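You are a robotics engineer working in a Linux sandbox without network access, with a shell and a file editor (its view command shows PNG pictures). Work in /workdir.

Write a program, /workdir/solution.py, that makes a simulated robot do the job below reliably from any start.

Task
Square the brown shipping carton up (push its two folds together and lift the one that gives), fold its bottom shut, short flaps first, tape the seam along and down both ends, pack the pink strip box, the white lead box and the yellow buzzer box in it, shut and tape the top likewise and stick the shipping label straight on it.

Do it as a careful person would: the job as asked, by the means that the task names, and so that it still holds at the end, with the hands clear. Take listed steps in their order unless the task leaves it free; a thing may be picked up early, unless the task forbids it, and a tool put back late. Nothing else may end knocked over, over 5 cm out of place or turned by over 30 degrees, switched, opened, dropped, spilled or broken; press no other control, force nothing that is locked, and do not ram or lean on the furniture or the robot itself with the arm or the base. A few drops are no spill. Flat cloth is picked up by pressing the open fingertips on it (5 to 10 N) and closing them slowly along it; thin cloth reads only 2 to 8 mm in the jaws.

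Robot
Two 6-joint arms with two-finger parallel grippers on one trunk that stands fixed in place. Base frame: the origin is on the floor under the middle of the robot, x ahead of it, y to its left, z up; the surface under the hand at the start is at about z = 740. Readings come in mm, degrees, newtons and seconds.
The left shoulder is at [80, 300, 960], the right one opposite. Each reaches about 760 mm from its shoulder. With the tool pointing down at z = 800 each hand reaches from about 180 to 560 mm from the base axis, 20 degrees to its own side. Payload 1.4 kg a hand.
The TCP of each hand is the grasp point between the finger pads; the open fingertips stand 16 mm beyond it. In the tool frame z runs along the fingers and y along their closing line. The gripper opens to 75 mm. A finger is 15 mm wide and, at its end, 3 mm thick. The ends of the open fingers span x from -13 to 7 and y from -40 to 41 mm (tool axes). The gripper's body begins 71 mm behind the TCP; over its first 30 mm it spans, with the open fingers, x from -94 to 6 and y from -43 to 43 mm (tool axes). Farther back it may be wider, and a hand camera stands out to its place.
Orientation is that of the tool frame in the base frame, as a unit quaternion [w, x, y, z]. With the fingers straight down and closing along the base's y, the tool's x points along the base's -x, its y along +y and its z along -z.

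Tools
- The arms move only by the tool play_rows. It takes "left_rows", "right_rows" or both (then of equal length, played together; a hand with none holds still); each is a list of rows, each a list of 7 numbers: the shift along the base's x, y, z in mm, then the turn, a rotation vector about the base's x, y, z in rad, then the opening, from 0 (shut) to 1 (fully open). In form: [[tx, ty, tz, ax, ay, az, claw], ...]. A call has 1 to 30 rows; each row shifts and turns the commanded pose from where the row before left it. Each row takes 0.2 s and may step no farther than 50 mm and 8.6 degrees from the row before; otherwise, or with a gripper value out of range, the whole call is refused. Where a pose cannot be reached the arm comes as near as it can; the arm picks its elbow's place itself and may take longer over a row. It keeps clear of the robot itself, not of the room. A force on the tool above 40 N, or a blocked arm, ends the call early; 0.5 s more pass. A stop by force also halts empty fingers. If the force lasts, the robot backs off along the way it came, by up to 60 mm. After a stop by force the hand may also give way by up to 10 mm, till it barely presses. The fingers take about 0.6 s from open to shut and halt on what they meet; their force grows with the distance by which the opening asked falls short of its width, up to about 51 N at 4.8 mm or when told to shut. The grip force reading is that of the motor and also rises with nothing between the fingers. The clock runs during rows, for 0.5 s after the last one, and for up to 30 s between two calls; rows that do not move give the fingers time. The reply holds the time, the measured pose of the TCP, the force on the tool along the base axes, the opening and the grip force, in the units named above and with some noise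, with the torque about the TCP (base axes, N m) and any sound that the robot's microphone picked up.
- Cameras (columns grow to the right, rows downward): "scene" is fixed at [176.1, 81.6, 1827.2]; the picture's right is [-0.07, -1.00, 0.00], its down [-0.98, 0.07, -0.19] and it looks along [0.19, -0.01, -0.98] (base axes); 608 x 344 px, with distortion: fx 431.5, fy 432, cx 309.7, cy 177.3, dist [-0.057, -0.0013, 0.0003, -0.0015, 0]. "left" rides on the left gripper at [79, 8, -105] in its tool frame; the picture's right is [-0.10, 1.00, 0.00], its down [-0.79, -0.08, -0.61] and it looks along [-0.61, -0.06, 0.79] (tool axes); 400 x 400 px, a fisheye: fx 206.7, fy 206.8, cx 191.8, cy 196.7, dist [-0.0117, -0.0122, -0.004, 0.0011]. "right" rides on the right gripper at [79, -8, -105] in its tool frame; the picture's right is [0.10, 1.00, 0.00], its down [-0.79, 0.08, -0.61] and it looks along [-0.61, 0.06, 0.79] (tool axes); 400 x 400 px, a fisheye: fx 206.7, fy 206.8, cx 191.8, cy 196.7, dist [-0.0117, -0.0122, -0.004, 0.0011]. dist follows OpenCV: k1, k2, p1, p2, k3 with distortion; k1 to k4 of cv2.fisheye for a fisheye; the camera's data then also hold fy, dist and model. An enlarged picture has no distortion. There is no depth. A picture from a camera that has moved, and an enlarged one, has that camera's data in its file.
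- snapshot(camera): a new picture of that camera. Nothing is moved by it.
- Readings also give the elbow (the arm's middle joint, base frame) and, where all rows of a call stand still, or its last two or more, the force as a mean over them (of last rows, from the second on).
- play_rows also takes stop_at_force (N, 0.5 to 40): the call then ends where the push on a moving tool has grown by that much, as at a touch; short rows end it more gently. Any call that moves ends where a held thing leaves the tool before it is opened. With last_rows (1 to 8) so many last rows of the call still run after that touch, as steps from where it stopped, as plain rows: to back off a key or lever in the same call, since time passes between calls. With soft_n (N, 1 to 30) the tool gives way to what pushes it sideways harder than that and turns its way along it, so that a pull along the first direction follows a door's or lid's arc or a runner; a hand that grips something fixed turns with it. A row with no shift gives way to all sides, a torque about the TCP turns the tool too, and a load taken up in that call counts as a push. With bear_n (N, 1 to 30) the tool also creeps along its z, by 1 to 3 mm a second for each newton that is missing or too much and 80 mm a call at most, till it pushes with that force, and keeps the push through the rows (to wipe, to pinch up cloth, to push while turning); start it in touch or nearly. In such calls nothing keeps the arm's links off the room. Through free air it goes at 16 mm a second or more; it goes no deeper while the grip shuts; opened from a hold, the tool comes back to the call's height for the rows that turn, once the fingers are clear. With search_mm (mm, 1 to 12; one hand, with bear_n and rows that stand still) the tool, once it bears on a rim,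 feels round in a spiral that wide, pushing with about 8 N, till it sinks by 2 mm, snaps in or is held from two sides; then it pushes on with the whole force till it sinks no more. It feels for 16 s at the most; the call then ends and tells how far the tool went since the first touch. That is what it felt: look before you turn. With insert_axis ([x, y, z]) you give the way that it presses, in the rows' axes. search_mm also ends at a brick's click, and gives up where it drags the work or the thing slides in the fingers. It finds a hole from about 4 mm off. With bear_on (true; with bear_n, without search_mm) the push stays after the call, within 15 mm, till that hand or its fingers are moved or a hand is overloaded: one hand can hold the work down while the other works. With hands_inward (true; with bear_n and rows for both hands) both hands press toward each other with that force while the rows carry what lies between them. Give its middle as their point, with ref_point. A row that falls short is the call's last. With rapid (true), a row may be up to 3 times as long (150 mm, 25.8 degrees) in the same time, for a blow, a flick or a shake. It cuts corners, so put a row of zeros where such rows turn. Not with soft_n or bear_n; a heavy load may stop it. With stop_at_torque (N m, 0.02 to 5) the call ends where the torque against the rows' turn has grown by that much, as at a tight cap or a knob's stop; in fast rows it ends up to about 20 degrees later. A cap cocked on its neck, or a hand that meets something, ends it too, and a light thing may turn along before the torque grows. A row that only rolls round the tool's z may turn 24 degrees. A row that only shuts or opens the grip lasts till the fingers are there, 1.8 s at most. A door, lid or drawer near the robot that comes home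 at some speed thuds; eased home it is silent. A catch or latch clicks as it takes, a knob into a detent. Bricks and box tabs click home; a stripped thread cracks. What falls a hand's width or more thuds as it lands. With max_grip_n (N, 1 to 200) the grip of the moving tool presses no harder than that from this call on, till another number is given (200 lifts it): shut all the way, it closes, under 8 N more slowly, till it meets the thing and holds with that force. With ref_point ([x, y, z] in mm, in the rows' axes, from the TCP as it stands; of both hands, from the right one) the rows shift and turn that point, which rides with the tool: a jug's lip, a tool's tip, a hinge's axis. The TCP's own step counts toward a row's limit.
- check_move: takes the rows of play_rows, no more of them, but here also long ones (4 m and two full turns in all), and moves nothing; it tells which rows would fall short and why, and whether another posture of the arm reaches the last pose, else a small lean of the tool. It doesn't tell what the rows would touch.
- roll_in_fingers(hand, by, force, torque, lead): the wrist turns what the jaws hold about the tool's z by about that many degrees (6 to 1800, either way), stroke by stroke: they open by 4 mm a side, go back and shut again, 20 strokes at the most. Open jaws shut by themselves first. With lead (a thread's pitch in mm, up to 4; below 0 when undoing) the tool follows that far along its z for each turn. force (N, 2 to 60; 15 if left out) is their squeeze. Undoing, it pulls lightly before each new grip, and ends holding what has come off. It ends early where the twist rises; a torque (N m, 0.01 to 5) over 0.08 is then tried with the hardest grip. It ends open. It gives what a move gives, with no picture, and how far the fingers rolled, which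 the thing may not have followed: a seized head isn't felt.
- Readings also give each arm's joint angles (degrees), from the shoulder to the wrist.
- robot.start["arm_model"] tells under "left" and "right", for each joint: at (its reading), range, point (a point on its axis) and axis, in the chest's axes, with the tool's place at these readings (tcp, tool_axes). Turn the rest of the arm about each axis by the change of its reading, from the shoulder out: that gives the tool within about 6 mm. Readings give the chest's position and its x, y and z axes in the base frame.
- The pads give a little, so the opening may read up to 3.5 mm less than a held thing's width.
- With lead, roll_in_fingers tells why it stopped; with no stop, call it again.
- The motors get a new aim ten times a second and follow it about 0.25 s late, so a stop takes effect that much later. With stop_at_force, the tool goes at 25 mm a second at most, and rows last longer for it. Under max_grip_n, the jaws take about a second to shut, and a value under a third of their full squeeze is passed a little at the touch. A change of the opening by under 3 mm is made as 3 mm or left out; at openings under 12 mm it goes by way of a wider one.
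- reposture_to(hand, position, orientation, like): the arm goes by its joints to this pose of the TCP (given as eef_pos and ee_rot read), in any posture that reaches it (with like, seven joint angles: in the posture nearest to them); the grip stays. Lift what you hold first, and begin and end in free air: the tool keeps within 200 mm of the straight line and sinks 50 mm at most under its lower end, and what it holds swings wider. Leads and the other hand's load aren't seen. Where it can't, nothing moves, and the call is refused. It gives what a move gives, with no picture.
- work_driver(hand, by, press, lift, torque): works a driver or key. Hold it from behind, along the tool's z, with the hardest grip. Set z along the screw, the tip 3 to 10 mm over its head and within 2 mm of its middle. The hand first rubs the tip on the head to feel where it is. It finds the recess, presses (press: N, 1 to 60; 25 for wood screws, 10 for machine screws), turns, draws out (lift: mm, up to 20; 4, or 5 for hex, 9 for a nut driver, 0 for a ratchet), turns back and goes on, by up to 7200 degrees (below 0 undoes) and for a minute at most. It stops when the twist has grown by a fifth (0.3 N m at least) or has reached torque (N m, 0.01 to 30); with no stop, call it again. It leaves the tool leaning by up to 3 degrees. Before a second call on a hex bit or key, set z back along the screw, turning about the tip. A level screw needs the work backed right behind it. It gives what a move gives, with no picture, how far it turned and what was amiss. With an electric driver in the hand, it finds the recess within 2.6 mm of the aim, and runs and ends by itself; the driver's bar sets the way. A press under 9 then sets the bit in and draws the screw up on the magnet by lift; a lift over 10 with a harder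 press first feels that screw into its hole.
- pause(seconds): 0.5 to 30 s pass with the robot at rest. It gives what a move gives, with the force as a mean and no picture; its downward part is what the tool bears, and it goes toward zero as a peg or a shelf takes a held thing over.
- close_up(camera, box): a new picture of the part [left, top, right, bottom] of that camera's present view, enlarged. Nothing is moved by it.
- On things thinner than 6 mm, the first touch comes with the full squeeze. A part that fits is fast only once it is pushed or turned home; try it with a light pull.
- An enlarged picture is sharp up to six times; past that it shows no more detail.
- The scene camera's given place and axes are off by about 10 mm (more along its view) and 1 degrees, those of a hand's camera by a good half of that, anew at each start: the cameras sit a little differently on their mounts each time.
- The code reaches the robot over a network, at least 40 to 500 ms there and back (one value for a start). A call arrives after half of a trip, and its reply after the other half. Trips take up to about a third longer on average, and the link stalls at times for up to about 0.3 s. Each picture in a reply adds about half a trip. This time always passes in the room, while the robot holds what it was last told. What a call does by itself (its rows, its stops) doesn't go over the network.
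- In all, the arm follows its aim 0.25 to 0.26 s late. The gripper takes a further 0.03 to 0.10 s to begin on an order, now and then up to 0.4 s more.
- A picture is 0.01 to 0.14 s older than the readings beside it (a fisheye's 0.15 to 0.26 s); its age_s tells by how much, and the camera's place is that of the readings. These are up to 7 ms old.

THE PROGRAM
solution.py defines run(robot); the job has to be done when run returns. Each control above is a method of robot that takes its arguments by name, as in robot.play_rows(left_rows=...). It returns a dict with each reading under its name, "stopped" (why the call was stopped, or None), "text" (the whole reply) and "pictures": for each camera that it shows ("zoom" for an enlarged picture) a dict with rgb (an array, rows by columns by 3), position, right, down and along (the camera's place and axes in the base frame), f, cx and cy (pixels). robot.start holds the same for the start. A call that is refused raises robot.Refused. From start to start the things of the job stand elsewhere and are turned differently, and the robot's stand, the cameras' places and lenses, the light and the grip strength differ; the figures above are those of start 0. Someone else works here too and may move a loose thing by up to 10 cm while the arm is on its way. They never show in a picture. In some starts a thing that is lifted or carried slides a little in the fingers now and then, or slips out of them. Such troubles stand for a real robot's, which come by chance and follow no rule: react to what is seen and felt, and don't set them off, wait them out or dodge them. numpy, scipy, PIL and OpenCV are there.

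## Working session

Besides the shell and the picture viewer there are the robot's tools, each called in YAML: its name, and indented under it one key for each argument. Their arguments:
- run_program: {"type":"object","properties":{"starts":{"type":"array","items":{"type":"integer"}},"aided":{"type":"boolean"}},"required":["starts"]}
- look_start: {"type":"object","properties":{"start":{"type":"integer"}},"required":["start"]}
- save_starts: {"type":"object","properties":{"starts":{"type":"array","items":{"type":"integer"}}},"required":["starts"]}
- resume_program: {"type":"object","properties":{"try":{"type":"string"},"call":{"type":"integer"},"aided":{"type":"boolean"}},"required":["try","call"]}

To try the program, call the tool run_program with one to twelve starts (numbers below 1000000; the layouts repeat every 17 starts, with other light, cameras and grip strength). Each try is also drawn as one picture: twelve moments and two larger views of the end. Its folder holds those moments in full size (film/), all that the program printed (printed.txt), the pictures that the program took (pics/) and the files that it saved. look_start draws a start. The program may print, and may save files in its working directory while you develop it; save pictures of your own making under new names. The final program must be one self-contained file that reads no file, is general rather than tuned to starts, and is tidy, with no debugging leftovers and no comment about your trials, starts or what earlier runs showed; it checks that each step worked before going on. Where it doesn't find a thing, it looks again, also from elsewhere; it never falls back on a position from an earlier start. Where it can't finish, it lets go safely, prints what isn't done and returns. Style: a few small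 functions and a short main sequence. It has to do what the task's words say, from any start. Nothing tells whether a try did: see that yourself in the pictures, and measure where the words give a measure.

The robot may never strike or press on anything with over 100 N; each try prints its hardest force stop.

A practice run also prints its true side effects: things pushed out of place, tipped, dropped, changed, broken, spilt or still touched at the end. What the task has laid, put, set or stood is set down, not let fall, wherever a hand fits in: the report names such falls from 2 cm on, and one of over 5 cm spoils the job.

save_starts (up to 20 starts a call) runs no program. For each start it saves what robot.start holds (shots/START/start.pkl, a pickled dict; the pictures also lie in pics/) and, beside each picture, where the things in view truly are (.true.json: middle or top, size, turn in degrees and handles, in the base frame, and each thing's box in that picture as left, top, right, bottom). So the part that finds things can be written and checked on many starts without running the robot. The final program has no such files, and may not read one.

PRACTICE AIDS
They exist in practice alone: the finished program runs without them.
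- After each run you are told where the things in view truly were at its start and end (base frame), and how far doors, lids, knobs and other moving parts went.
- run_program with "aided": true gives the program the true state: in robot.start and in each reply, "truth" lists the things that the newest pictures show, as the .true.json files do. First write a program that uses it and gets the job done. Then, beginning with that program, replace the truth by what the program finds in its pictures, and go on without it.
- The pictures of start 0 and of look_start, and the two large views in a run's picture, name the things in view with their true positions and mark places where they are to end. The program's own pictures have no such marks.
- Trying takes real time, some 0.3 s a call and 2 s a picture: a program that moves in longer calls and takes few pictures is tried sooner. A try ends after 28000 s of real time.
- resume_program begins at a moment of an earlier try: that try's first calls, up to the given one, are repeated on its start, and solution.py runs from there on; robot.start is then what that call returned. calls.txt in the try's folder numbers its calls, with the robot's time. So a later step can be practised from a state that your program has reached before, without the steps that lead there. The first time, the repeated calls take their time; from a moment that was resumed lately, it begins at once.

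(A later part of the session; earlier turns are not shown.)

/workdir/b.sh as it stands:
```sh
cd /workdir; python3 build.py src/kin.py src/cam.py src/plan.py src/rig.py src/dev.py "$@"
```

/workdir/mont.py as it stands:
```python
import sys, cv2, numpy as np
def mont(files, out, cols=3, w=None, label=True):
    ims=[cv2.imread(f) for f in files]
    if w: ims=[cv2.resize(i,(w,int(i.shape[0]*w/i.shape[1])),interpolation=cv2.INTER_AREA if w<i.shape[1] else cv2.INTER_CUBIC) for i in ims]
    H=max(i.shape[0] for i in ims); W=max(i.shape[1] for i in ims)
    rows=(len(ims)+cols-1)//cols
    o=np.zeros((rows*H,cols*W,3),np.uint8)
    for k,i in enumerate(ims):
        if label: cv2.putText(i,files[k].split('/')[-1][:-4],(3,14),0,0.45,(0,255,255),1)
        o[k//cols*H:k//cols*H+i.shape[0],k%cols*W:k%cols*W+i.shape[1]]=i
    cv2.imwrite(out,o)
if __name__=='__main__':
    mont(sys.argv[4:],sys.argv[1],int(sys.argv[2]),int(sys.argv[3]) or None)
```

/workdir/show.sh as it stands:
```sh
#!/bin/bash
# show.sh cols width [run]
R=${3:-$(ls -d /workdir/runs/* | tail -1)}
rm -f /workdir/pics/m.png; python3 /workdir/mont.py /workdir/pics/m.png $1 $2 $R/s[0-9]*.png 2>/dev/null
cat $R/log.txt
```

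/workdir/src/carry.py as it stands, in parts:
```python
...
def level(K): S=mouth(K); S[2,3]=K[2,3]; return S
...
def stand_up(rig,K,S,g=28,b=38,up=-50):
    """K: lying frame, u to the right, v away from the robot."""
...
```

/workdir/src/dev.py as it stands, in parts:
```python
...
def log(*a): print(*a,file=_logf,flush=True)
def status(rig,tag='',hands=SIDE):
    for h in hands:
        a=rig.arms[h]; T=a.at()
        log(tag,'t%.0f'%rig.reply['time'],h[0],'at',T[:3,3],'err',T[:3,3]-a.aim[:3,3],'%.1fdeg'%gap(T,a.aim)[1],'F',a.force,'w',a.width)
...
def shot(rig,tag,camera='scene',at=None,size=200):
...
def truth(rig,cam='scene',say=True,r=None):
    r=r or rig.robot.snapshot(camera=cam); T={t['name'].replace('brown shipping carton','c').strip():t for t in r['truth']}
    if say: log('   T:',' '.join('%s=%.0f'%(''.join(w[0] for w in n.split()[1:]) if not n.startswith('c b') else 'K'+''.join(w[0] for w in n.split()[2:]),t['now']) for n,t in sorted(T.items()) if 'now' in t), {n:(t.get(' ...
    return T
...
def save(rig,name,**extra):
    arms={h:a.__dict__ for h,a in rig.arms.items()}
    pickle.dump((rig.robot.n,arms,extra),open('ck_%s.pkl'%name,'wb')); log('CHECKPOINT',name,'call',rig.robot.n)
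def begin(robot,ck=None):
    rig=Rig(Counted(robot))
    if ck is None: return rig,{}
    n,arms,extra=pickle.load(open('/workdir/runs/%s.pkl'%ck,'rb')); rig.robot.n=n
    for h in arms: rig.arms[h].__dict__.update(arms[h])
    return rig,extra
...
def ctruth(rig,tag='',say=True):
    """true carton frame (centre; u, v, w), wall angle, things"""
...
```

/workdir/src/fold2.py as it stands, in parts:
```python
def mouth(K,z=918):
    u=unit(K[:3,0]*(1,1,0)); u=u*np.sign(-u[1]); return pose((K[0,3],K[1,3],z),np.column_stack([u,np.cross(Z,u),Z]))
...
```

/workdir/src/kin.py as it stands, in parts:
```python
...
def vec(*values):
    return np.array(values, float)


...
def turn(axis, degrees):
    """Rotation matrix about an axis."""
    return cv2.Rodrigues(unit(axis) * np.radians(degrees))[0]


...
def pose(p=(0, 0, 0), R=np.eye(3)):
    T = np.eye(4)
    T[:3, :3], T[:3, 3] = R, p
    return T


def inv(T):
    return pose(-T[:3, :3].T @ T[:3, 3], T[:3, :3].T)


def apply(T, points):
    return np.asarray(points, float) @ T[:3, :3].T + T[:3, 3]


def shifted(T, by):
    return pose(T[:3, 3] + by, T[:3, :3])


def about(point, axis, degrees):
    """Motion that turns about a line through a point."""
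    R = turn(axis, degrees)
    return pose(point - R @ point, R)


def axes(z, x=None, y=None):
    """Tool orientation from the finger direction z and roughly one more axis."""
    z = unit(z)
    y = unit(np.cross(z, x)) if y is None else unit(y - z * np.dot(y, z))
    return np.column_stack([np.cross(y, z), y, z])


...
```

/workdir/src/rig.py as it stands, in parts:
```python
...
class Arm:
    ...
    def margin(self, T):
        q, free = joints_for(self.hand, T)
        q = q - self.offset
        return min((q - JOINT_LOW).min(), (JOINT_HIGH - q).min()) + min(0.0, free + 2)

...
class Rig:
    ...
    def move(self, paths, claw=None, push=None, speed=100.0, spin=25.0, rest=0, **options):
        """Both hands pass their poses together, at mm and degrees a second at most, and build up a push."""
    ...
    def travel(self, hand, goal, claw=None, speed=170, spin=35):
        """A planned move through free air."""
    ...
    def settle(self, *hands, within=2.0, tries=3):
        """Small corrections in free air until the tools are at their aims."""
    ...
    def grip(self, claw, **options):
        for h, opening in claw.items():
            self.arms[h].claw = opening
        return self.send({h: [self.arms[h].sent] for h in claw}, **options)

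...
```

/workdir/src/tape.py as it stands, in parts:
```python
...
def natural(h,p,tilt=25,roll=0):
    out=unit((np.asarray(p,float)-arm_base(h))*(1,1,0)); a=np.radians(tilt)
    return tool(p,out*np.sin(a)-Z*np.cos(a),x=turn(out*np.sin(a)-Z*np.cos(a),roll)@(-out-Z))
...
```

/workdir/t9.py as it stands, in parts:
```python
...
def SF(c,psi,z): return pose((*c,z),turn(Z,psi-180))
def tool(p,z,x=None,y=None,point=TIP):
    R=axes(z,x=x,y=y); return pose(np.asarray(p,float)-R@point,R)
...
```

View /workdir/pics/m.png

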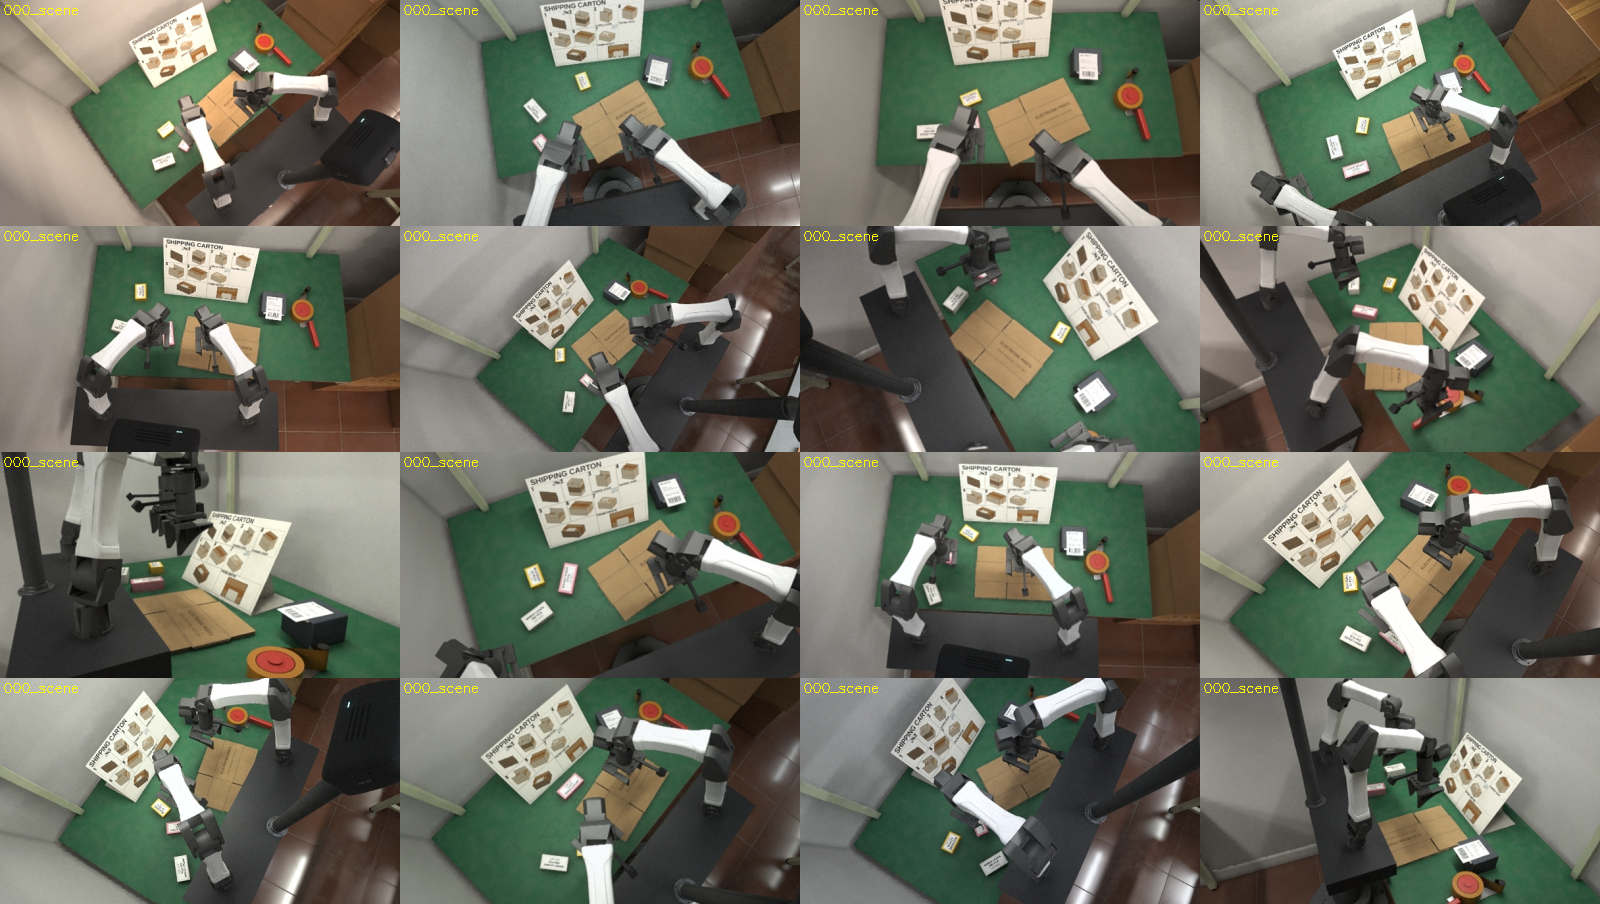

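```bash
cd /workdir; cat > src/pack.py <<'E'
BOXES={'pink':vec(115,52,36),'white':vec(105,55,38),'yellow':vec(80,54,34)}
SLOTS={'white':(-50,31,23,18),'yellow':(56,31,-22,-18),'pink':(0,-32,0,2)}
def box_grip(size,off,tilt,deep=19):
    g=np.radians(tilt); return tool((-off,0,size[2]/2-deep),(np.sin(g),0,-np.cos(g)),x=X)
def pack(rig,S,name):
    L=rig.arms['left']; size=BOXES[name]; su,sw,off,tilt=SLOTS[name]; H=box_grip(size,off,tilt)
    T=truth(rig,'scene',False); T.update(truth(rig,'left',False)); key=next(k for k in T if k.startswith(name)); t=T[key]
    B=max((pose(t['centre'],turn(Z,t['yaw']+a)) for a in (0,180)),key=lambda B:min(L.margin(B@H),L.margin(shifted(B@H,80*Z)))); log(name,'margin',L.margin(B@H))
    rig.travel('left',shifted(B@H,50*Z),1); rig.settle('left'); rig.move({'left':B@H},speed=60); rig.settle('left'); rig.grip({'left':0},max_grip_n=20); status(rig,'grip',['left']); rig.blocks.pop(key,None)
    L.held=[(*apply(inv(H),(x,0,0)),33) for x in np.linspace(-1,1,3)*(size[0]/2-25)]
    rig.move({'left':shifted(B@H,60*Z)}); status(rig,'lift',['left'])
    G=S@pose((su,sw,-95+size[2]/2),turn(Z,180)); up=lambda z,w=0:shifted(G@H,z*Z-w*S[:3,1]*np.sign(sw))
    rig.travel('left',up(188,14)); rig.settle('left'); status(rig,'over',['left'])
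    for z,w in ((120,12),(70,6),(45,0),(20,0),(-2,0)):
        rig.move({'left':up(z,w)},speed=70); status(rig,'z%d'%z,['left']); K,th,T=ctruth(rig)
    shot(rig,name,at=(380,0,850),size=180)
    rig.grip({'left':(size[1]+9)/75},max_grip_n=200); L.held=(); rig.move({'left':[up(40),up(90,10),up(175,14)]}); T=truth(rig,'left',False); log(name,apply(inv(S),T[key]['centre']),T[key]['yaw'],T[key].get('tilt')); ctruth(rig)
E
cat > src/e37.py <<'E'
def run(robot):
    rig,ex=begin(robot,'089_start0/ck_upright'); L,R=rig.arms['left'],rig.arms['right']; rig.blocks['gun']=(ex['G'],(160,70,32))
    note0=note; globals()['note']=lambda rig,K,th,T:(note0(rig,K,th,T),rig.blocks.update(carton=(K@pose((0,38,0)),(114,91,79))))
    for name in ('white','yellow','pink'):
        K,th,T=ctruth(rig); pack(rig,mouth(K,843),name)
    rig.travel('left',natural('left',(330,330,900))); shot(rig,'packed',at=(380,0,850),size=180); save(rig,'packed',G=ex['G'])
E
./b.sh src/fold2.py src/fold3.py src/gun.py src/tape.py src/carry.py src/pack.py src/e37.py
```

```text
(no output)
```

resume_program:
  try: "089_start0"
  call: 330
  aided: true

```text
start 0: the program ran to its end; ended at 529 s after 94 calls; force stops 0; side effects: sample strips is still touched; picture: runs/090_start0/film.png
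truly, at the start (base frame, mm): pink strip box middle [420.0, 270.0, 758.0], turned 171.0 degrees; brown shipping carton inside top [348.0, 84.0, 818.0], turned -87.0 degrees; white lead box middle [317.0, 406.0, 759.0], turned -175.0 degrees; yellow buzzer box middle [477.0, 471.0, 757.0], turned 65.0 degrees; shipping label middle [613.0, -229.0, 815.0], turned -101.0 degrees; brown shipping carton back bottom flap middle [311.0, -68.0, 751.0], turned to 0.0 degrees (shut 90.0, open 0.0); brown shipping carton front bottom flap middle [303.0, 81.0, 742.0], turned to 0.0 degrees (shut 90.0, open 0.0); brown shipping carton left bottom flap middle [306.0, 117.0, 748.0], turned to 0.0 degrees (shut 90.0, open 0.0); brown shipping carton back wall middle [400.0, -64.0, 751.0], turned to 178.0 degrees (shut 90.0, open 0.0); brown shipping carton left wall middle [390.0, 121.0, 748.0], turned to 2.0 degrees (shut 90.0, open 0.0); brown shipping carton back top flap middle [489.0, -59.0, 751.0], turned to 0.0 degrees (shut 90.0, open 0.0); brown shipping carton front top flap middle [481.0, 91.0, 742.0], turned to 0.0 degrees (shut 90.0, open 0.0); brown shipping carton left top flap middle [475.0, 126.0, 748.0], turned to 0.0 degrees (shut 90.0, open 0.0)
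truly, at the end (base frame, mm): brown shipping carton middle [459.0, -47.0, 792.0], turned -84.0 degrees; pink strip box middle [316.0, 341.0, 912.0], turned -173.0 degrees; brown shipping carton inside top [383.0, -55.0, 748.0], turned -84.0 degrees; white lead box middle [411.0, -22.0, 766.0], turned 93.0 degrees; yellow buzzer box middle [413.0, -121.0, 774.0], turned -95.0 degrees; shipping label middle [613.0, -229.0, 815.0], turned -101.0 degrees; brown shipping carton right top flap middle [394.0, -170.0, 877.0], turned to -1.1 degrees (shut 90.0, open 0.0); red tape gun middle [394.0, -400.0, 769.0], turned 60.0 degrees; brown shipping carton right wall middle [394.0, -169.0, 792.0], turned to 87.4 degrees (shut 90.0, open 0.0); brown shipping carton back top flap middle [306.0, -69.0, 881.0], turned to -1.4 degrees (shut 90.0, open 0.0); brown shipping carton right bottom flap middle [389.0, -132.0, 745.0], turned to 89.7 degrees (shut 90.0, open 0.0); brown shipping carton back wall middle [307.0, -69.0, 792.0], turned to 92.6 degrees (shut 90.0, open 0.0); brown shipping carton back bottom flap middle [345.0, -65.0, 742.0], turned to 90.0 degrees (shut 90.0, open 0.0); brown shipping carton front top flap middle [464.0, -47.0, 881.0], turned to -6.7 degrees (shut 90.0, open 0.0); brown shipping carton left top flap middle [372.0, 52.0, 877.0], turned to 1.3 degrees (shut 90.0, open 0.0); brown shipping carton front bottom flap middle [421.0, -51.0, 742.0], turned to 90.0 degrees (shut 90.0, open 0.0)
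truly, parts that move: brown shipping carton back bottom flap turns from 90 (shut) to 0 (open) degrees: 0 at the start, 0 to 90.3 on the way, 90 at the end; brown shipping carton front bottom flap turns from 90 (shut) to 0 (open) degrees: 0 at the start, 0 to 90.3 on the way, 90 at the end; brown shipping carton left bottom flap turns from 90 (shut) to 0 (open) degrees: 0 at the start, 0 to 90 on the way, 89.7 at the end; brown shipping carton back wall turns from 90 (shut) to 0 (open) degrees: 178 at the start, 92.6 to 178 on the way, 92.6 at the end; brown shipping carton left wall turns from 90 (shut) to 0 (open) degrees: 2 at the start, 2 to 87.4 on the way, 87.4 at the end; brown shipping carton back top flap turns from 90 (shut) to 0 (open) degrees: 0 at the start, -2.7 to 1.6 on the way, -1.4 at the end; brown shipping carton front top flap turns from 90 (shut) to 0 (open) degrees: 0 at the start, -6.8 to 1.3 on the way, -6.7 at the end; brown shipping carton left top flap turns from 90 (shut) to 0 (open) degrees: 0 at the start, -1.2 to 7.9 on the way, 1.3 at the end
```

```bash
cd /workdir; ./show.sh 2 500 | sed 's/array//g;s/th=87//;s/[lrfb]B=90 *//g;s/uz.*//'
```

```text
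     bT=1 fT=-4 lT=-1 | c [378.  -36.  792.3] yaw -88.9 
white margin 27.77635827816284
grip t437 l at [341.4 408.6 772.6] err [-0.6  0.4 -2.5] 0.6deg F [1.6 0.7 2.6] w 54.2
lift t438 l at [351.6 411.7 827.9] err [ 9.6  3.5 -7.2] 1.5deg F [ 0.1 -0.3 -3. ] w 54.2
UNREACHABLE left [362.4  27.9 949.3] (([-50.2,  66.5,  13.8, 113.9,  11.1,  37.3]), np.float64(-25.925413802503115))
over t445 l at [435.3 -60.7 920. ] err [ 72.9 -88.6 -29.3] 27.4deg F [-1.4  1.   0. ] w 54.2
UNREACHABLE left [396.6 -10.7 903.1] (([-50.1,  73.1,  13.8, 107.3,  11.2,  37.5]), np.float64(-45.27118803637142))
z120 t447 l at [429.8 -53.7 868.7] err [ 33.3 -43.  -34.4] 21.1deg F [-0.4 -0.5  5.3] w 54.0
     bT=1 fT=-7 lT=-1 | c [381.3 -37.3 793.1] yaw -88.3 
UNREACHABLE left [398.1 -10.7 890.6] (([-49.9,  74.4,  13.8, 106. ,  11.2,  37.6]), np.float64(-41.810953475349166))
z70 t448 l at [415.7 -28.9 794.7] err [ 13.1 -18.3 -58.4] 11.3deg F [-5.6  5.7 -2.1] w 54.0
     bT=1 fT=-7 lT=-1 | c [382.3 -39.  792.3] yaw -88.6 
UNREACHABLE left [405.6 -10.6 840.6] (([-49.3,  79.6,  13.8, 100.6,  11.4,  38.2]), np.float64(-30.937561040553085))
z45 t449 l at [425.7 -31.6 794.4] err [ 17.1 -21.1 -33.7] 12.3deg F [ 1.1 -1.6  0.3] w 54.2
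     bT=1 fT=-7 lT=-1 | c [386.5 -41.5 792.3] yaw -86.8 
UNREACHABLE left [408.6 -10.5 815.6] (([-49.1,  82.3,  13.8,  97.9,  11.4,  38.5]), np.float64(-26.54411645621372))
z20 t450 l at [427.5 -33.  783.9] err [ 18.9 -22.5 -19.2] 12.3deg F [ 0.  -1.7  0.3] w 54.2
     bT=1 fT=-7 lT=-1 | c [386.5 -42.9 793.9] yaw -86.4 
UNREACHABLE left [408.6 -10.5 792.1] (([-49.1,  84.8,  13.8,  95.4,  11.4,  38.5]), np.float64(-21.92099553592044))
z-2 t452 l at [429.4 -34.8 787.9] err [ 20.8 -24.3   6.7] 13.1deg F [-0.9 -0.2  3.8] w 54.0
     bT=1 fT=-7 lT=-1 | c [386.7 -43.1 794.4] yaw -86.5 
UNREACHABLE left [394.6 -10.8 958.1] (([-50.2,  67.7,  13.8, 112.7,  11.1,  37.3]), np.float64(-65.1552613363956))
white [-17.2  44.3 -78. ] 92.0 3
     bT=1 fT=-7 lT=-1 rT=-1 | c [394.3 -42.  792.3] yaw -88.6 
     bT=1 fT=-7 lT=-1 rT=-1 | c [394.3 -42.  792.3] yaw -88.6 
yellow margin 55.63622341046786
UNREACHABLE left [379.2  15.7 946.6] (([-49.4,  67.2,  13.8, 111.7,  11. ,  35.7]), np.float64(-35.06804589178921))
grip t470 l at [466.4 444.3 773.7] err [2.  0.3 4.4] 0.6deg F [2.1 0.4 0.9] w 34.2
lift t471 l at [467.3 444.  824.2] err [ 2.9  0.  -5.1] 0.5deg F [ 0.3 -1.1 -2.8] w 34.2
UNREACHABLE left [405.  -60.7 960. ] (([-45.5,  61.8,  13.8,  91.1, -12.2,  41.6]), np.float64(-3.051741474820691))
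over t480 l at [415.4 -69.9 923.4] err [ 10.4  -9.2 -36.6] 0.4deg F [ 0.2 -1.6 -2. ] w 32.6
z120 t482 l at [408.8 -58.9 896.2] err [-5.1  8.8 -1.1] 1.7deg F [-1.1  1.2 -0.5] w 32.6
     bT=1 fT=-7 lT=-1 rT=-2 | c [394.5 -42.3 792.3] yaw -88.3 
z70 t483 l at [415.9 -62.1 844. ] err [-4.1  5.5 -3.3] 1.9deg F [-0.4 -0.1  1. ] w 32.6
     bT=1 fT=-7 lT=-1 rT=-2 | c [397.1 -57.5 792.3] yaw -86.2 
z45 t484 l at [418.7 -63.8 836.5] err [-7.2  3.6 14.2] 1.5deg F [-1.2 -0.7  6.7] w 32.6
     bT=1 fT=-7 lT=-1 rT=-2 | c [397.5 -59.5 792.4] yaw -86.2 
z20 t486 l at [425.  -56.  818.3] err [-0.9 11.5 21. ] 3.8deg F [-0.5  2.1  2.6] w 32.6
     bT=1 fT=-7 lT=8 | c [397.5 -59.5 792.3] yaw -86.2 
z-2 t487 l at [426.9 -55.7 816.5] err [ 0.9 11.8 41.2] 3.7deg F [ 1.4 -1.2 18.4] w 32.6
     bT=1 fT=-7 lT=8 | c [397.5 -59.5 792.3] yaw -86.2 
UNREACHABLE left [411.9 -67.8 952.3] (([-45.5,  63.1,  13.8,  89.8, -12.2,  41.6]), np.float64(-6.2555344068592))
yellow [ 88.7  25.5 -69. ] -85.0 90
     bT=1 fT=-7 lT=1 rT=-2 | c [398.3 -64.2 792.3] yaw -86.5 
     bT=1 fT=-7 lT=1 rT=-2 | c [398.3 -64.2 792.3] yaw -86.5 
pink margin 40.530475013393264
UNREACHABLE left [415.  -41.2 964.3] (([-43.5,  56.8,  22.6,  87.3, -10.3,  37.5]), np.float64(0.6765265273158576))
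grip t504 l at [417.1 270.5 773.5] err [-0.5  0.1  0.4] 0.4deg F [-2.4  0.8  0.1] w 51.2
lift t505 l at [421.1 270.2 828.3] err [ 3.5 -0.2 -4.8] 0.5deg F [-0.6  1.2 -2.1] w 51.2
UNREACHABLE left [353.9 -29.4 948.3] (([-51.9,  63.9,  13.8, 104. ,   1.1,  34.6]), np.float64(-15.95308119110723))
over t511 l at [397.  -81.3 910.9] err [ 43.  -51.8 -37.4] 13.0deg F [-1.5  1.9 -1.8] w 51.2
UNREACHABLE left [378.1 -63.  901.1] (([-52.1,  70.4,  13.8,  97.5,   1.1,  34.4]), np.float64(-25.15549626076009))
z120 t513 l at [397.8 -86.6 872. ] err [ 19.7 -23.5 -29.1] 10.3deg F [-1.2  2.8 -0.7] w 51.2
     bT=1 fT=-7 lT=1 rT=-2 | c [398.3 -64.2 792.3] yaw -86.5 
UNREACHABLE left [376.6 -63.1 888.6] (([-52.2,  71.7,  13.8,  96.2,   1.1,  34.2]), np.float64(-20.0236776240484))
z70 t515 l at [388.  -77.4 831.7] err [ 15.8 -14.1 -19.4] 4.7deg F [ 2.2 -1.2 -0.1] w 51.2
     fT=-7 rT=-2 | c [398.3 -64.2 792.3] yaw -86.5 
UNREACHABLE left [369.2 -63.6 838.6] (([-52.9,  71.2,  25.3,  85.2,   1.1,  33.6]), np.float64(2.8230021332087745))
z45 t516 l at [384.6 -76.9 843.6] err [ 18.5 -13.2  17.5] 6.3deg F [ 6.4 -5.9  5.6] w 51.2
     bT=-3 fT=-7 lT=1 | c [389.5 -57.5 792.3] yaw -86.2 
z20 t517 l at [376.4 -65.  830.7] err [10.2 -1.3 29.6] 3.7deg F [-4.6  6.7  7. ] w 51.2
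     bT=-2 fT=-7 lT=1 | c [389.5 -57.5 792.3] yaw -86.2 
z-2 t518 l at [375.5 -56.7 826.8] err [ 9.3  7.  47.7] 3.9deg F [-1.3  3.  15.3] w 51.2
     bT=-2 fT=-7 lT=1 | c [389.5 -57.5 792.3] yaw -86.2 
UNREACHABLE left [380.1 -62.9 956.1] (([-51.9,  65.1,  13.8, 102.8,   1.1,  34.6]), np.float64(-48.41275134388908))
STOP ['left hand out of reach, approached as far as the arm can: row 5 (row 5: joint 4 at its end (1 is at the shoulder); short by 10.0 mm and 1.0 degrees)']
pink [38.4 -7.6 24. ] 93.0 40
     bT=-1 fT=-7 lT=1 rT=-2 | c [383.  -57.5 792.3] yaw -84.5 
CHECKPOINT packed call 424
```

View /workdir/pics/m.png

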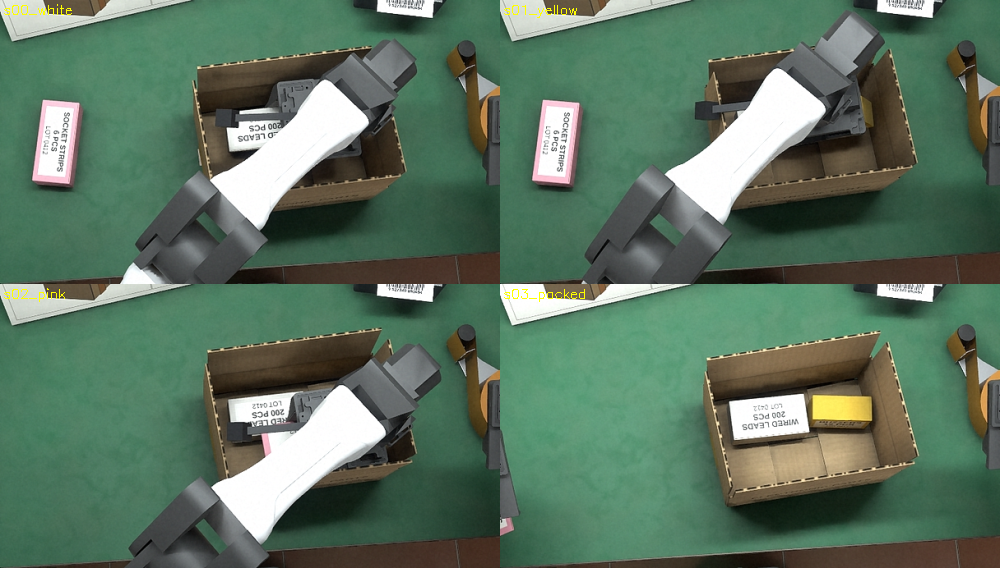

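```bash
cd /workdir; cat > t14.py <<'E'
from t9 import *
def tl(S,u,w,z,g):
    g=np.radians(g); return S@pose((u,w,z-843),axes((-np.sin(g),0,-np.cos(g)),x=-X))
for c in ((380,40),(380,80),(380,120),(350,80),(350,120),(380,160)):
    S=SF(c,90,843); o=[]
    for u,w,g,gt in ((-22,31,12,0),(-22,-31,12,0),(35,31,-18,-18),(35,-31,-18,-18),(0,31,0,-8),(0,-31,0,-8)):
        o.append([int(margin('left',tl(S,u*(z<900),w*(1 if z<900 else .5),z,g if z<900 else gt))) for z in (783,860,965)])
    print(c,o)
E
python3 t14.py
```

```text
(380, 40) [[23, 10, -1], [32, 18, 3], [50, 36, 17], [58, 44, 21], [34, 20, 7], [42, 28, 11]]
(380, 80) [[30, 17, 4], [37, 23, 8], [52, 38, 19], [61, 45, 22], [38, 25, 11], [46, 31, 14]]
(380, 120) [[35, 22, 8], [42, 27, 10], [54, 39, 19], [60, 46, 22], [42, 28, 13], [49, 34, 16]]
(350, 80) [[34, 20, 7], [40, 26, 10], [57, 42, 22], [59, 48, 24], [42, 28, 14], [49, 34, 17]]
(350, 120) [[39, 25, 10], [44, 29, 13], [58, 43, 22], [53, 49, 24], [46, 31, 16], [52, 36, 18]]
(380, 160) [[40, 26, 10], [46, 31, 12], [54, 40, 18], [54, 46, 21], [45, 31, 14], [52, 36, 16]]
```

```bash
cd /workdir; cat > src/pack.py <<'E'
BOXES={'pink':vec(115,52,36),'white':vec(105,55,38),'yellow':vec(80,54,34)}
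SLOTS={'white':(-49,30,29,10),'yellow':(57,30,-22,-18),'pink':(0,-31,0,-2)}
def box_grip(size,off,tilt,deep=19):
    g=np.radians(tilt); return tool((-off,0,size[2]/2-deep),(np.sin(g),0,-np.cos(g)),x=X)
def pack(rig,S,name):
    L=rig.arms['left']; size=BOXES[name]; su,sw,off,tilt=SLOTS[name]; H=box_grip(size,off,tilt)
    T=truth(rig,'scene',False); T.update(truth(rig,'left',False)); key=next(k for k in T if k.startswith(name)); t=T[key]
    B=max((pose(t['centre'],turn(Z,t['yaw']+a)) for a in (0,180)),key=lambda B:min(L.margin(B@H),L.margin(shifted(B@H,80*Z)))); log(name,'margin',L.margin(B@H))
    rig.travel('left',shifted(B@H,55*Z),1); rig.move({'left':shifted(B@H,27*Z)},speed=60); rig.settle('left'); rig.move({'left':B@H},speed=40); rig.settle('left'); rig.grip({'left':0},max_grip_n=25); status(rig,'grip',['left']); rig.blocks.pop(key,None)
    L.held=[(*apply(inv(H),(x,0,0)),33) for x in np.linspace(-1,1,3)*(size[0]/2-25)]; L.weight,L.weight_at=1.5,inv(H)[:3,3]
    rig.move({'left':shifted(B@H,60*Z)}); status(rig,'lift',['left'])
    G=S@pose((su,sw,-95+size[2]/2),turn(Z,180))@H
    def up(z,w=0,g=tilt):
        T=shifted(G,z*Z-w*S[:3,1]*np.sign(sw)); return about(T[:3,3],S[:3,1],g-tilt)@T
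    rig.travel('left',up(190,22,min(tilt,-6))); rig.settle('left'); status(rig,'over',['left'])
    for z,w,g in ((130,20,min(tilt,0)),(85,10,tilt),(48,0,tilt),(20,0,tilt),(-2,0,tilt)):
        rig.move({'left':up(z,w,g)},speed=70)
        if z>0: rig.settle('left')
        status(rig,'z%d'%z,['left']); K,th,T=ctruth(rig)
    shot(rig,name,at=(380,100,850),size=180)
    L.held,L.weight=(),0; rig.move({'left':up(0)}); rig.grip({'left':(size[1]+12)/75},max_grip_n=200); rig.move({'left':[up(35),up(85,10),up(130,20,min(tilt,0)),up(170,22,min(tilt,-6))]}); T=truth(rig,'left',False); log(name,apply(inv(S),T[key]['centre']),T[key]['yaw'],T[key].get('tilt')); ctruth(rig)
E
cat > src/e37.py <<'E'
def run(robot):
    rig,ex=begin(robot,'089_start0/ck_side'); L,R=rig.arms['left'],rig.arms['right']; G=pose((394,-400,769),turn(Z,60)); rig.blocks['gun']=(G,(160,70,32))
    note0=note; globals()['note']=lambda rig,K,th,T:(note0(rig,K,th,T),rig.blocks.update(carton=(K@pose((0,38,0)),(114,91,79))))
    K,th,T=ctruth(rig); rig.travel('right',natural('right',(330,-300,900)))
    K,th,T=stand_up(rig,level(K),SF((375,100),90,843)); save(rig,'upright',G=G)
    for name in ('white','yellow','pink'):
        K,th,T=ctruth(rig); pack(rig,mouth(K,843),name)
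    rig.travel('left',natural('left',(330,330,900))); shot(rig,'packed',at=(380,100,850),size=180); save(rig,'packed',G=G)
E
./b.sh src/fold2.py src/fold3.py src/gun.py src/tape.py src/carry.py src/pack.py src/e37.py
```

```text
(no output)
```

resume_program:
  try: "089_start0"
  call: 304
  aided: true

```text
start 0: the program ran to its end; ended at 550 s after 149 calls; force stops 0; side effects: none; picture: runs/091_start0/film.png
truly, at the start (base frame, mm): pink strip box middle [420.0, 270.0, 758.0], turned 171.0 degrees; brown shipping carton inside top [348.0, 84.0, 818.0], turned -87.0 degrees; white lead box middle [317.0, 406.0, 759.0], turned -175.0 degrees; yellow buzzer box middle [477.0, 471.0, 757.0], turned 65.0 degrees; shipping label middle [613.0, -229.0, 815.0], turned -101.0 degrees; brown shipping carton back bottom flap middle [311.0, -68.0, 751.0], turned to 0.0 degrees (shut 90.0, open 0.0); brown shipping carton front bottom flap middle [303.0, 81.0, 742.0], turned to 0.0 degrees (shut 90.0, open 0.0); brown shipping carton left bottom flap middle [306.0, 117.0, 748.0], turned to 0.0 degrees (shut 90.0, open 0.0); brown shipping carton back wall middle [400.0, -64.0, 751.0], turned to 178.0 degrees (shut 90.0, open 0.0); brown shipping carton left wall middle [390.0, 121.0, 748.0], turned to 2.0 degrees (shut 90.0, open 0.0); brown shipping carton back top flap middle [489.0, -59.0, 751.0], turned to 0.0 degrees (shut 90.0, open 0.0); brown shipping carton front top flap middle [481.0, 91.0, 742.0], turned to 0.0 degrees (shut 90.0, open 0.0); brown shipping carton left top flap middle [475.0, 126.0, 748.0], turned to 0.0 degrees (shut 90.0, open 0.0)
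truly, at the end (base frame, mm): brown shipping carton middle [428.0, 58.0, 792.0], turned -85.0 degrees; pink strip box middle [333.0, 94.0, 765.0], turned 91.0 degrees; brown shipping carton inside top [351.0, 51.0, 748.0], turned -85.0 degrees; white lead box middle [394.0, 100.0, 766.0], turned 95.0 degrees; yellow buzzer box middle [415.0, -13.0, 774.0], turned -84.0 degrees; shipping label middle [613.0, -229.0, 815.0], turned -101.0 degrees; red tape gun middle [394.0, -400.0, 769.0], turned 60.0 degrees; brown shipping carton left top flap middle [341.0, 159.0, 877.0], turned to 0.3 degrees (shut 90.0, open 0.0); brown shipping carton left wall middle [341.0, 159.0, 792.0], turned to 87.4 degrees (shut 90.0, open 0.0); brown shipping carton right top flap middle [362.0, -64.0, 877.0], turned to -0.0 degrees (shut 90.0, open 0.0); brown shipping carton right wall middle [362.0, -64.0, 792.0], turned to 87.4 degrees (shut 90.0, open 0.0); brown shipping carton left bottom flap middle [346.0, 121.0, 745.0], turned to 89.7 degrees (shut 90.0, open 0.0); brown shipping carton back top flap middle [275.0, 37.0, 881.0], turned to -1.4 degrees (shut 90.0, open 0.0); brown shipping carton front top flap middle [432.0, 59.0, 881.0], turned to -6.4 degrees (shut 90.0, open 0.0); brown shipping carton right bottom flap middle [357.0, -26.0, 745.0], turned to 89.7 degrees (shut 90.0, open 0.0); brown shipping carton back wall middle [275.0, 37.0, 792.0], turned to 92.6 degrees (shut 90.0, open 0.0)
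truly, parts that move: brown shipping carton back bottom flap turns from 90 (shut) to 0 (open) degrees: 0 at the start, 0 to 90.3 on the way, 90 at the end; brown shipping carton front bottom flap turns from 90 (shut) to 0 (open) degrees: 0 at the start, 0 to 90.3 on the way, 90 at the end; brown shipping carton left bottom flap turns from 90 (shut) to 0 (open) degrees: 0 at the start, 0 to 90 on the way, 89.7 at the end; brown shipping carton back wall turns from 90 (shut) to 0 (open) degrees: 178 at the start, 92.6 to 178 on the way, 92.6 at the end; brown shipping carton left wall turns from 90 (shut) to 0 (open) degrees: 2 at the start, 2 to 87.4 on the way, 87.4 at the end; brown shipping carton back top flap turns from 90 (shut) to 0 (open) degrees: 0 at the start, -6.6 to 1.6 on the way, -1.4 at the end; brown shipping carton front top flap turns from 90 (shut) to 0 (open) degrees: 0 at the start, -15.1 to 2.2 on the way, -6.4 at the end; brown shipping carton left top flap turns from 90 (shut) to 0 (open) degrees: 0 at the start, -1.5 to 4 on the way, 0.3 at the end
```

```bash
cd /workdir; ./show.sh 4 350 | sed 's/array//g;s/th=87//;s/[lrfb]B=90 *//g;s/uz.*//' | tail -n +8
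```

```text
hang t423 l at [450.5 148.3 905.6] err [-1.5 -1.7 -0.4] 0.7deg F [ 4.7 -1.2  1.2] w 2.6
   stood  bT=1 fT=-4 lT=-1 | c [363.8  92.  792.4] yaw -88.8 
CHECKPOINT upright call 328
     bT=1 fT=-4 lT=-1 | c [363.8  92.  792.4] yaw -88.8 
white margin 37.509411594589075
grip t438 l at [345.3 408.1 773. ] err [-0.5 -0.4 -2.3] 0.5deg F [-1.1 -0.3  2.8] w 54.0
lift t440 l at [351.  410.3 832.9] err [ 5.3  1.8 -2.4] 0.9deg F [ 0.6  0.  -2.7] w 54.0
over t445 l at [371.8 112.4 974.3] err [0.4 0.1 1. ] 0.4deg F [-1.3  0.1 -3.3] w 54.0
z130 t449 l at [373.2 111.9 911.8] err [-0.1 -0.5 -1.5] 0.2deg F [ 1.3  1.2 -2.2] w 54.0
     bT=1 fT=-4 lT=-1 | c [363.8  92.  792.3] yaw -88.8 
z85 t450 l at [384.3 112.7 868.1] err [ 0.9  0.1 -0.2] 0.2deg F [-3.6  2.9 -0.7] w 54.0
     bT=1 fT=-4 lT=-1 | c [363.8  92.  792.3] yaw -88.8 
z48 t453 l at [394.6 113.8 831.9] err [1.2 0.9 0.6] 0.4deg F [-0.2  0.6  0.8] w 54.0
     bT=1 fT=-4 lT=-1 | c [363.8  92.  792.3] yaw -88.8 
z20 t455 l at [394.6 112.7 804.1] err [ 1.3 -0.2  0.8] 0.6deg F [-4.1  1.5 -0.3] w 54.0
     bT=1 fT=-4 lT=-1 | c [363.8  92.  792.3] yaw -88.8 
z-2 t456 l at [398.6 109.8 794.9] err [ 5.3 -3.  13.6] 2.1deg F [-0.7  1.5  5.7] w 54.0
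     bT=1 fT=-4 lT=-1 | c [368.   94.  793.7] yaw -90.5 
white [-34.4  25.9 -77. ] 92.0 4
     bT=1 fT=-4 lT=-1 | c [372.6  94.  792.3] yaw -90.3 
     bT=1 fT=-4 lT=-1 | c [372.6  94.  792.3] yaw -90.3 
yellow margin 55.63622341046786
grip t477 l at [468.7 445.4 772.8] err [4.3 1.4 3.6] 1.0deg F [ 0.1  0.  -0.2] w 34.4
lift t478 l at [471.3 446.4 828.9] err [ 6.9  2.4 -0.4] 1.2deg F [-0.8  0.  -3. ] w 34.2
over t483 l at [379.9  67.  965.5] err [-0.5  0.2 -1.8] 0.7deg F [-0.6  0.8  1. ] w 34.2
z130 t488 l at [382.8  66.7 906.3] err [ 0.3 -0.1 -1. ] 0.2deg F [-4.6  3.  -1.7] w 34.2
     bT=1 fT=-4 lT=-1 | c [372.5  94.  792.4] yaw -90.3 
z85 t492 l at [393.8  66.7 861.6] err [ 1.4  0.  -0.7] 0.3deg F [-2.1  1.4 -0.3] w 34.2
     bT=1 fT=-4 lT=-1 | c [372.5  94.  792.3] yaw -90.3 
z48 t495 l at [403.9  65.7 821.3] err [ 1.5 -0.9 -4. ] 0.4deg F [ 2.7 -1.1 -1.6] w 34.2
     bT=1 fT=-4 | c [372.5  94.  792.3] yaw -90.3 
z20 t499 l at [404.4  62.2 813.4] err [ 2.  -4.4 16.1] 1.4deg F [-2.2  0.5 14.6] w 33.2
     bT=1 fT=-4 | c [373.   94.3 792.3] yaw -90.0 
z-2 t501 l at [405.1  62.1 814. ] err [ 2.7 -4.6 38.7] 1.5deg F [-3.8  2.5 20.5] w 33.2
     bT=1 fT=-4 | c [373.   93.5 792.3] yaw -90.0 
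yellow [ 61.9  27.7 -69. ] -87.0 90
     bT=1 fT=-4 lT=-2 | c [377.5  96.  792.3] yaw -88.8 
     bT=1 fT=-4 lT=-2 | c [377.5  96.  792.3] yaw -88.8 
pink margin 46.74293385066619
grip t518 l at [418.9 270.5 772.9] err [ 2.4 -0.1 -0. ] 0.6deg F [-2.9  0.3  1.3] w 51.2
lift t519 l at [420.7 270.3 830.7] err [ 4.2 -0.2 -2.2] 1.2deg F [-0.1 -0.2 -2.3] w 51.2
over t526 l at [368.  100.8 966.7] err [-0.5  1.4 -4.2] 0.5deg F [ 0.3 -1.  -2.7] w 51.2
z130 t530 l at [366.3  97.9 910.4] err [-0.1 -1.5 -0.5] 0.3deg F [ 0.1 -0.5 -2.7] w 51.2
     fT=-6 lT=1 | c [364.9  52.5 792.4] yaw -74.1 
z85 t534 l at [357.4  99.8 865.9] err [1.  0.7 0. ] 0.4deg F [ 0.1  0.2 -3.3] w 51.2
     fT=-6 lT=1 | c [364.8  52.5 792.4] yaw -74.1 
z48 t536 l at [347.7  99.3 827.8] err [ 1.2  0.4 -1.1] 0.5deg F [-0.5  1.7  1. ] w 51.2
     bT=-2 fT=-6 lT=1 | c [360.5  50.9 792.3] yaw -75.8 
z20 t540 l at [345.  101.  797.3] err [-1.5  2.1 -3.6] 0.3deg F [-1.1 -1.6  8. ] w 51.0
     bT=-2 fT=-6 lT=2 | c [356.   52.  792.3] yaw -79.1 
z-2 t541 l at [345.3  99.9 797.4] err [-1.2  1.  18.5] 0.3deg F [-2.4  0.9 12.2] w 50.8
     bT=-2 fT=-6 lT=2 | c [356.   52.  792.3] yaw -79.1 
pink [  1.1 -44.6 -78. ] 91.0 0
     bT=-1 fT=-6 | c [351.5  47.5 792.4] yaw -84.6 
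CHECKPOINT packed call 453
```

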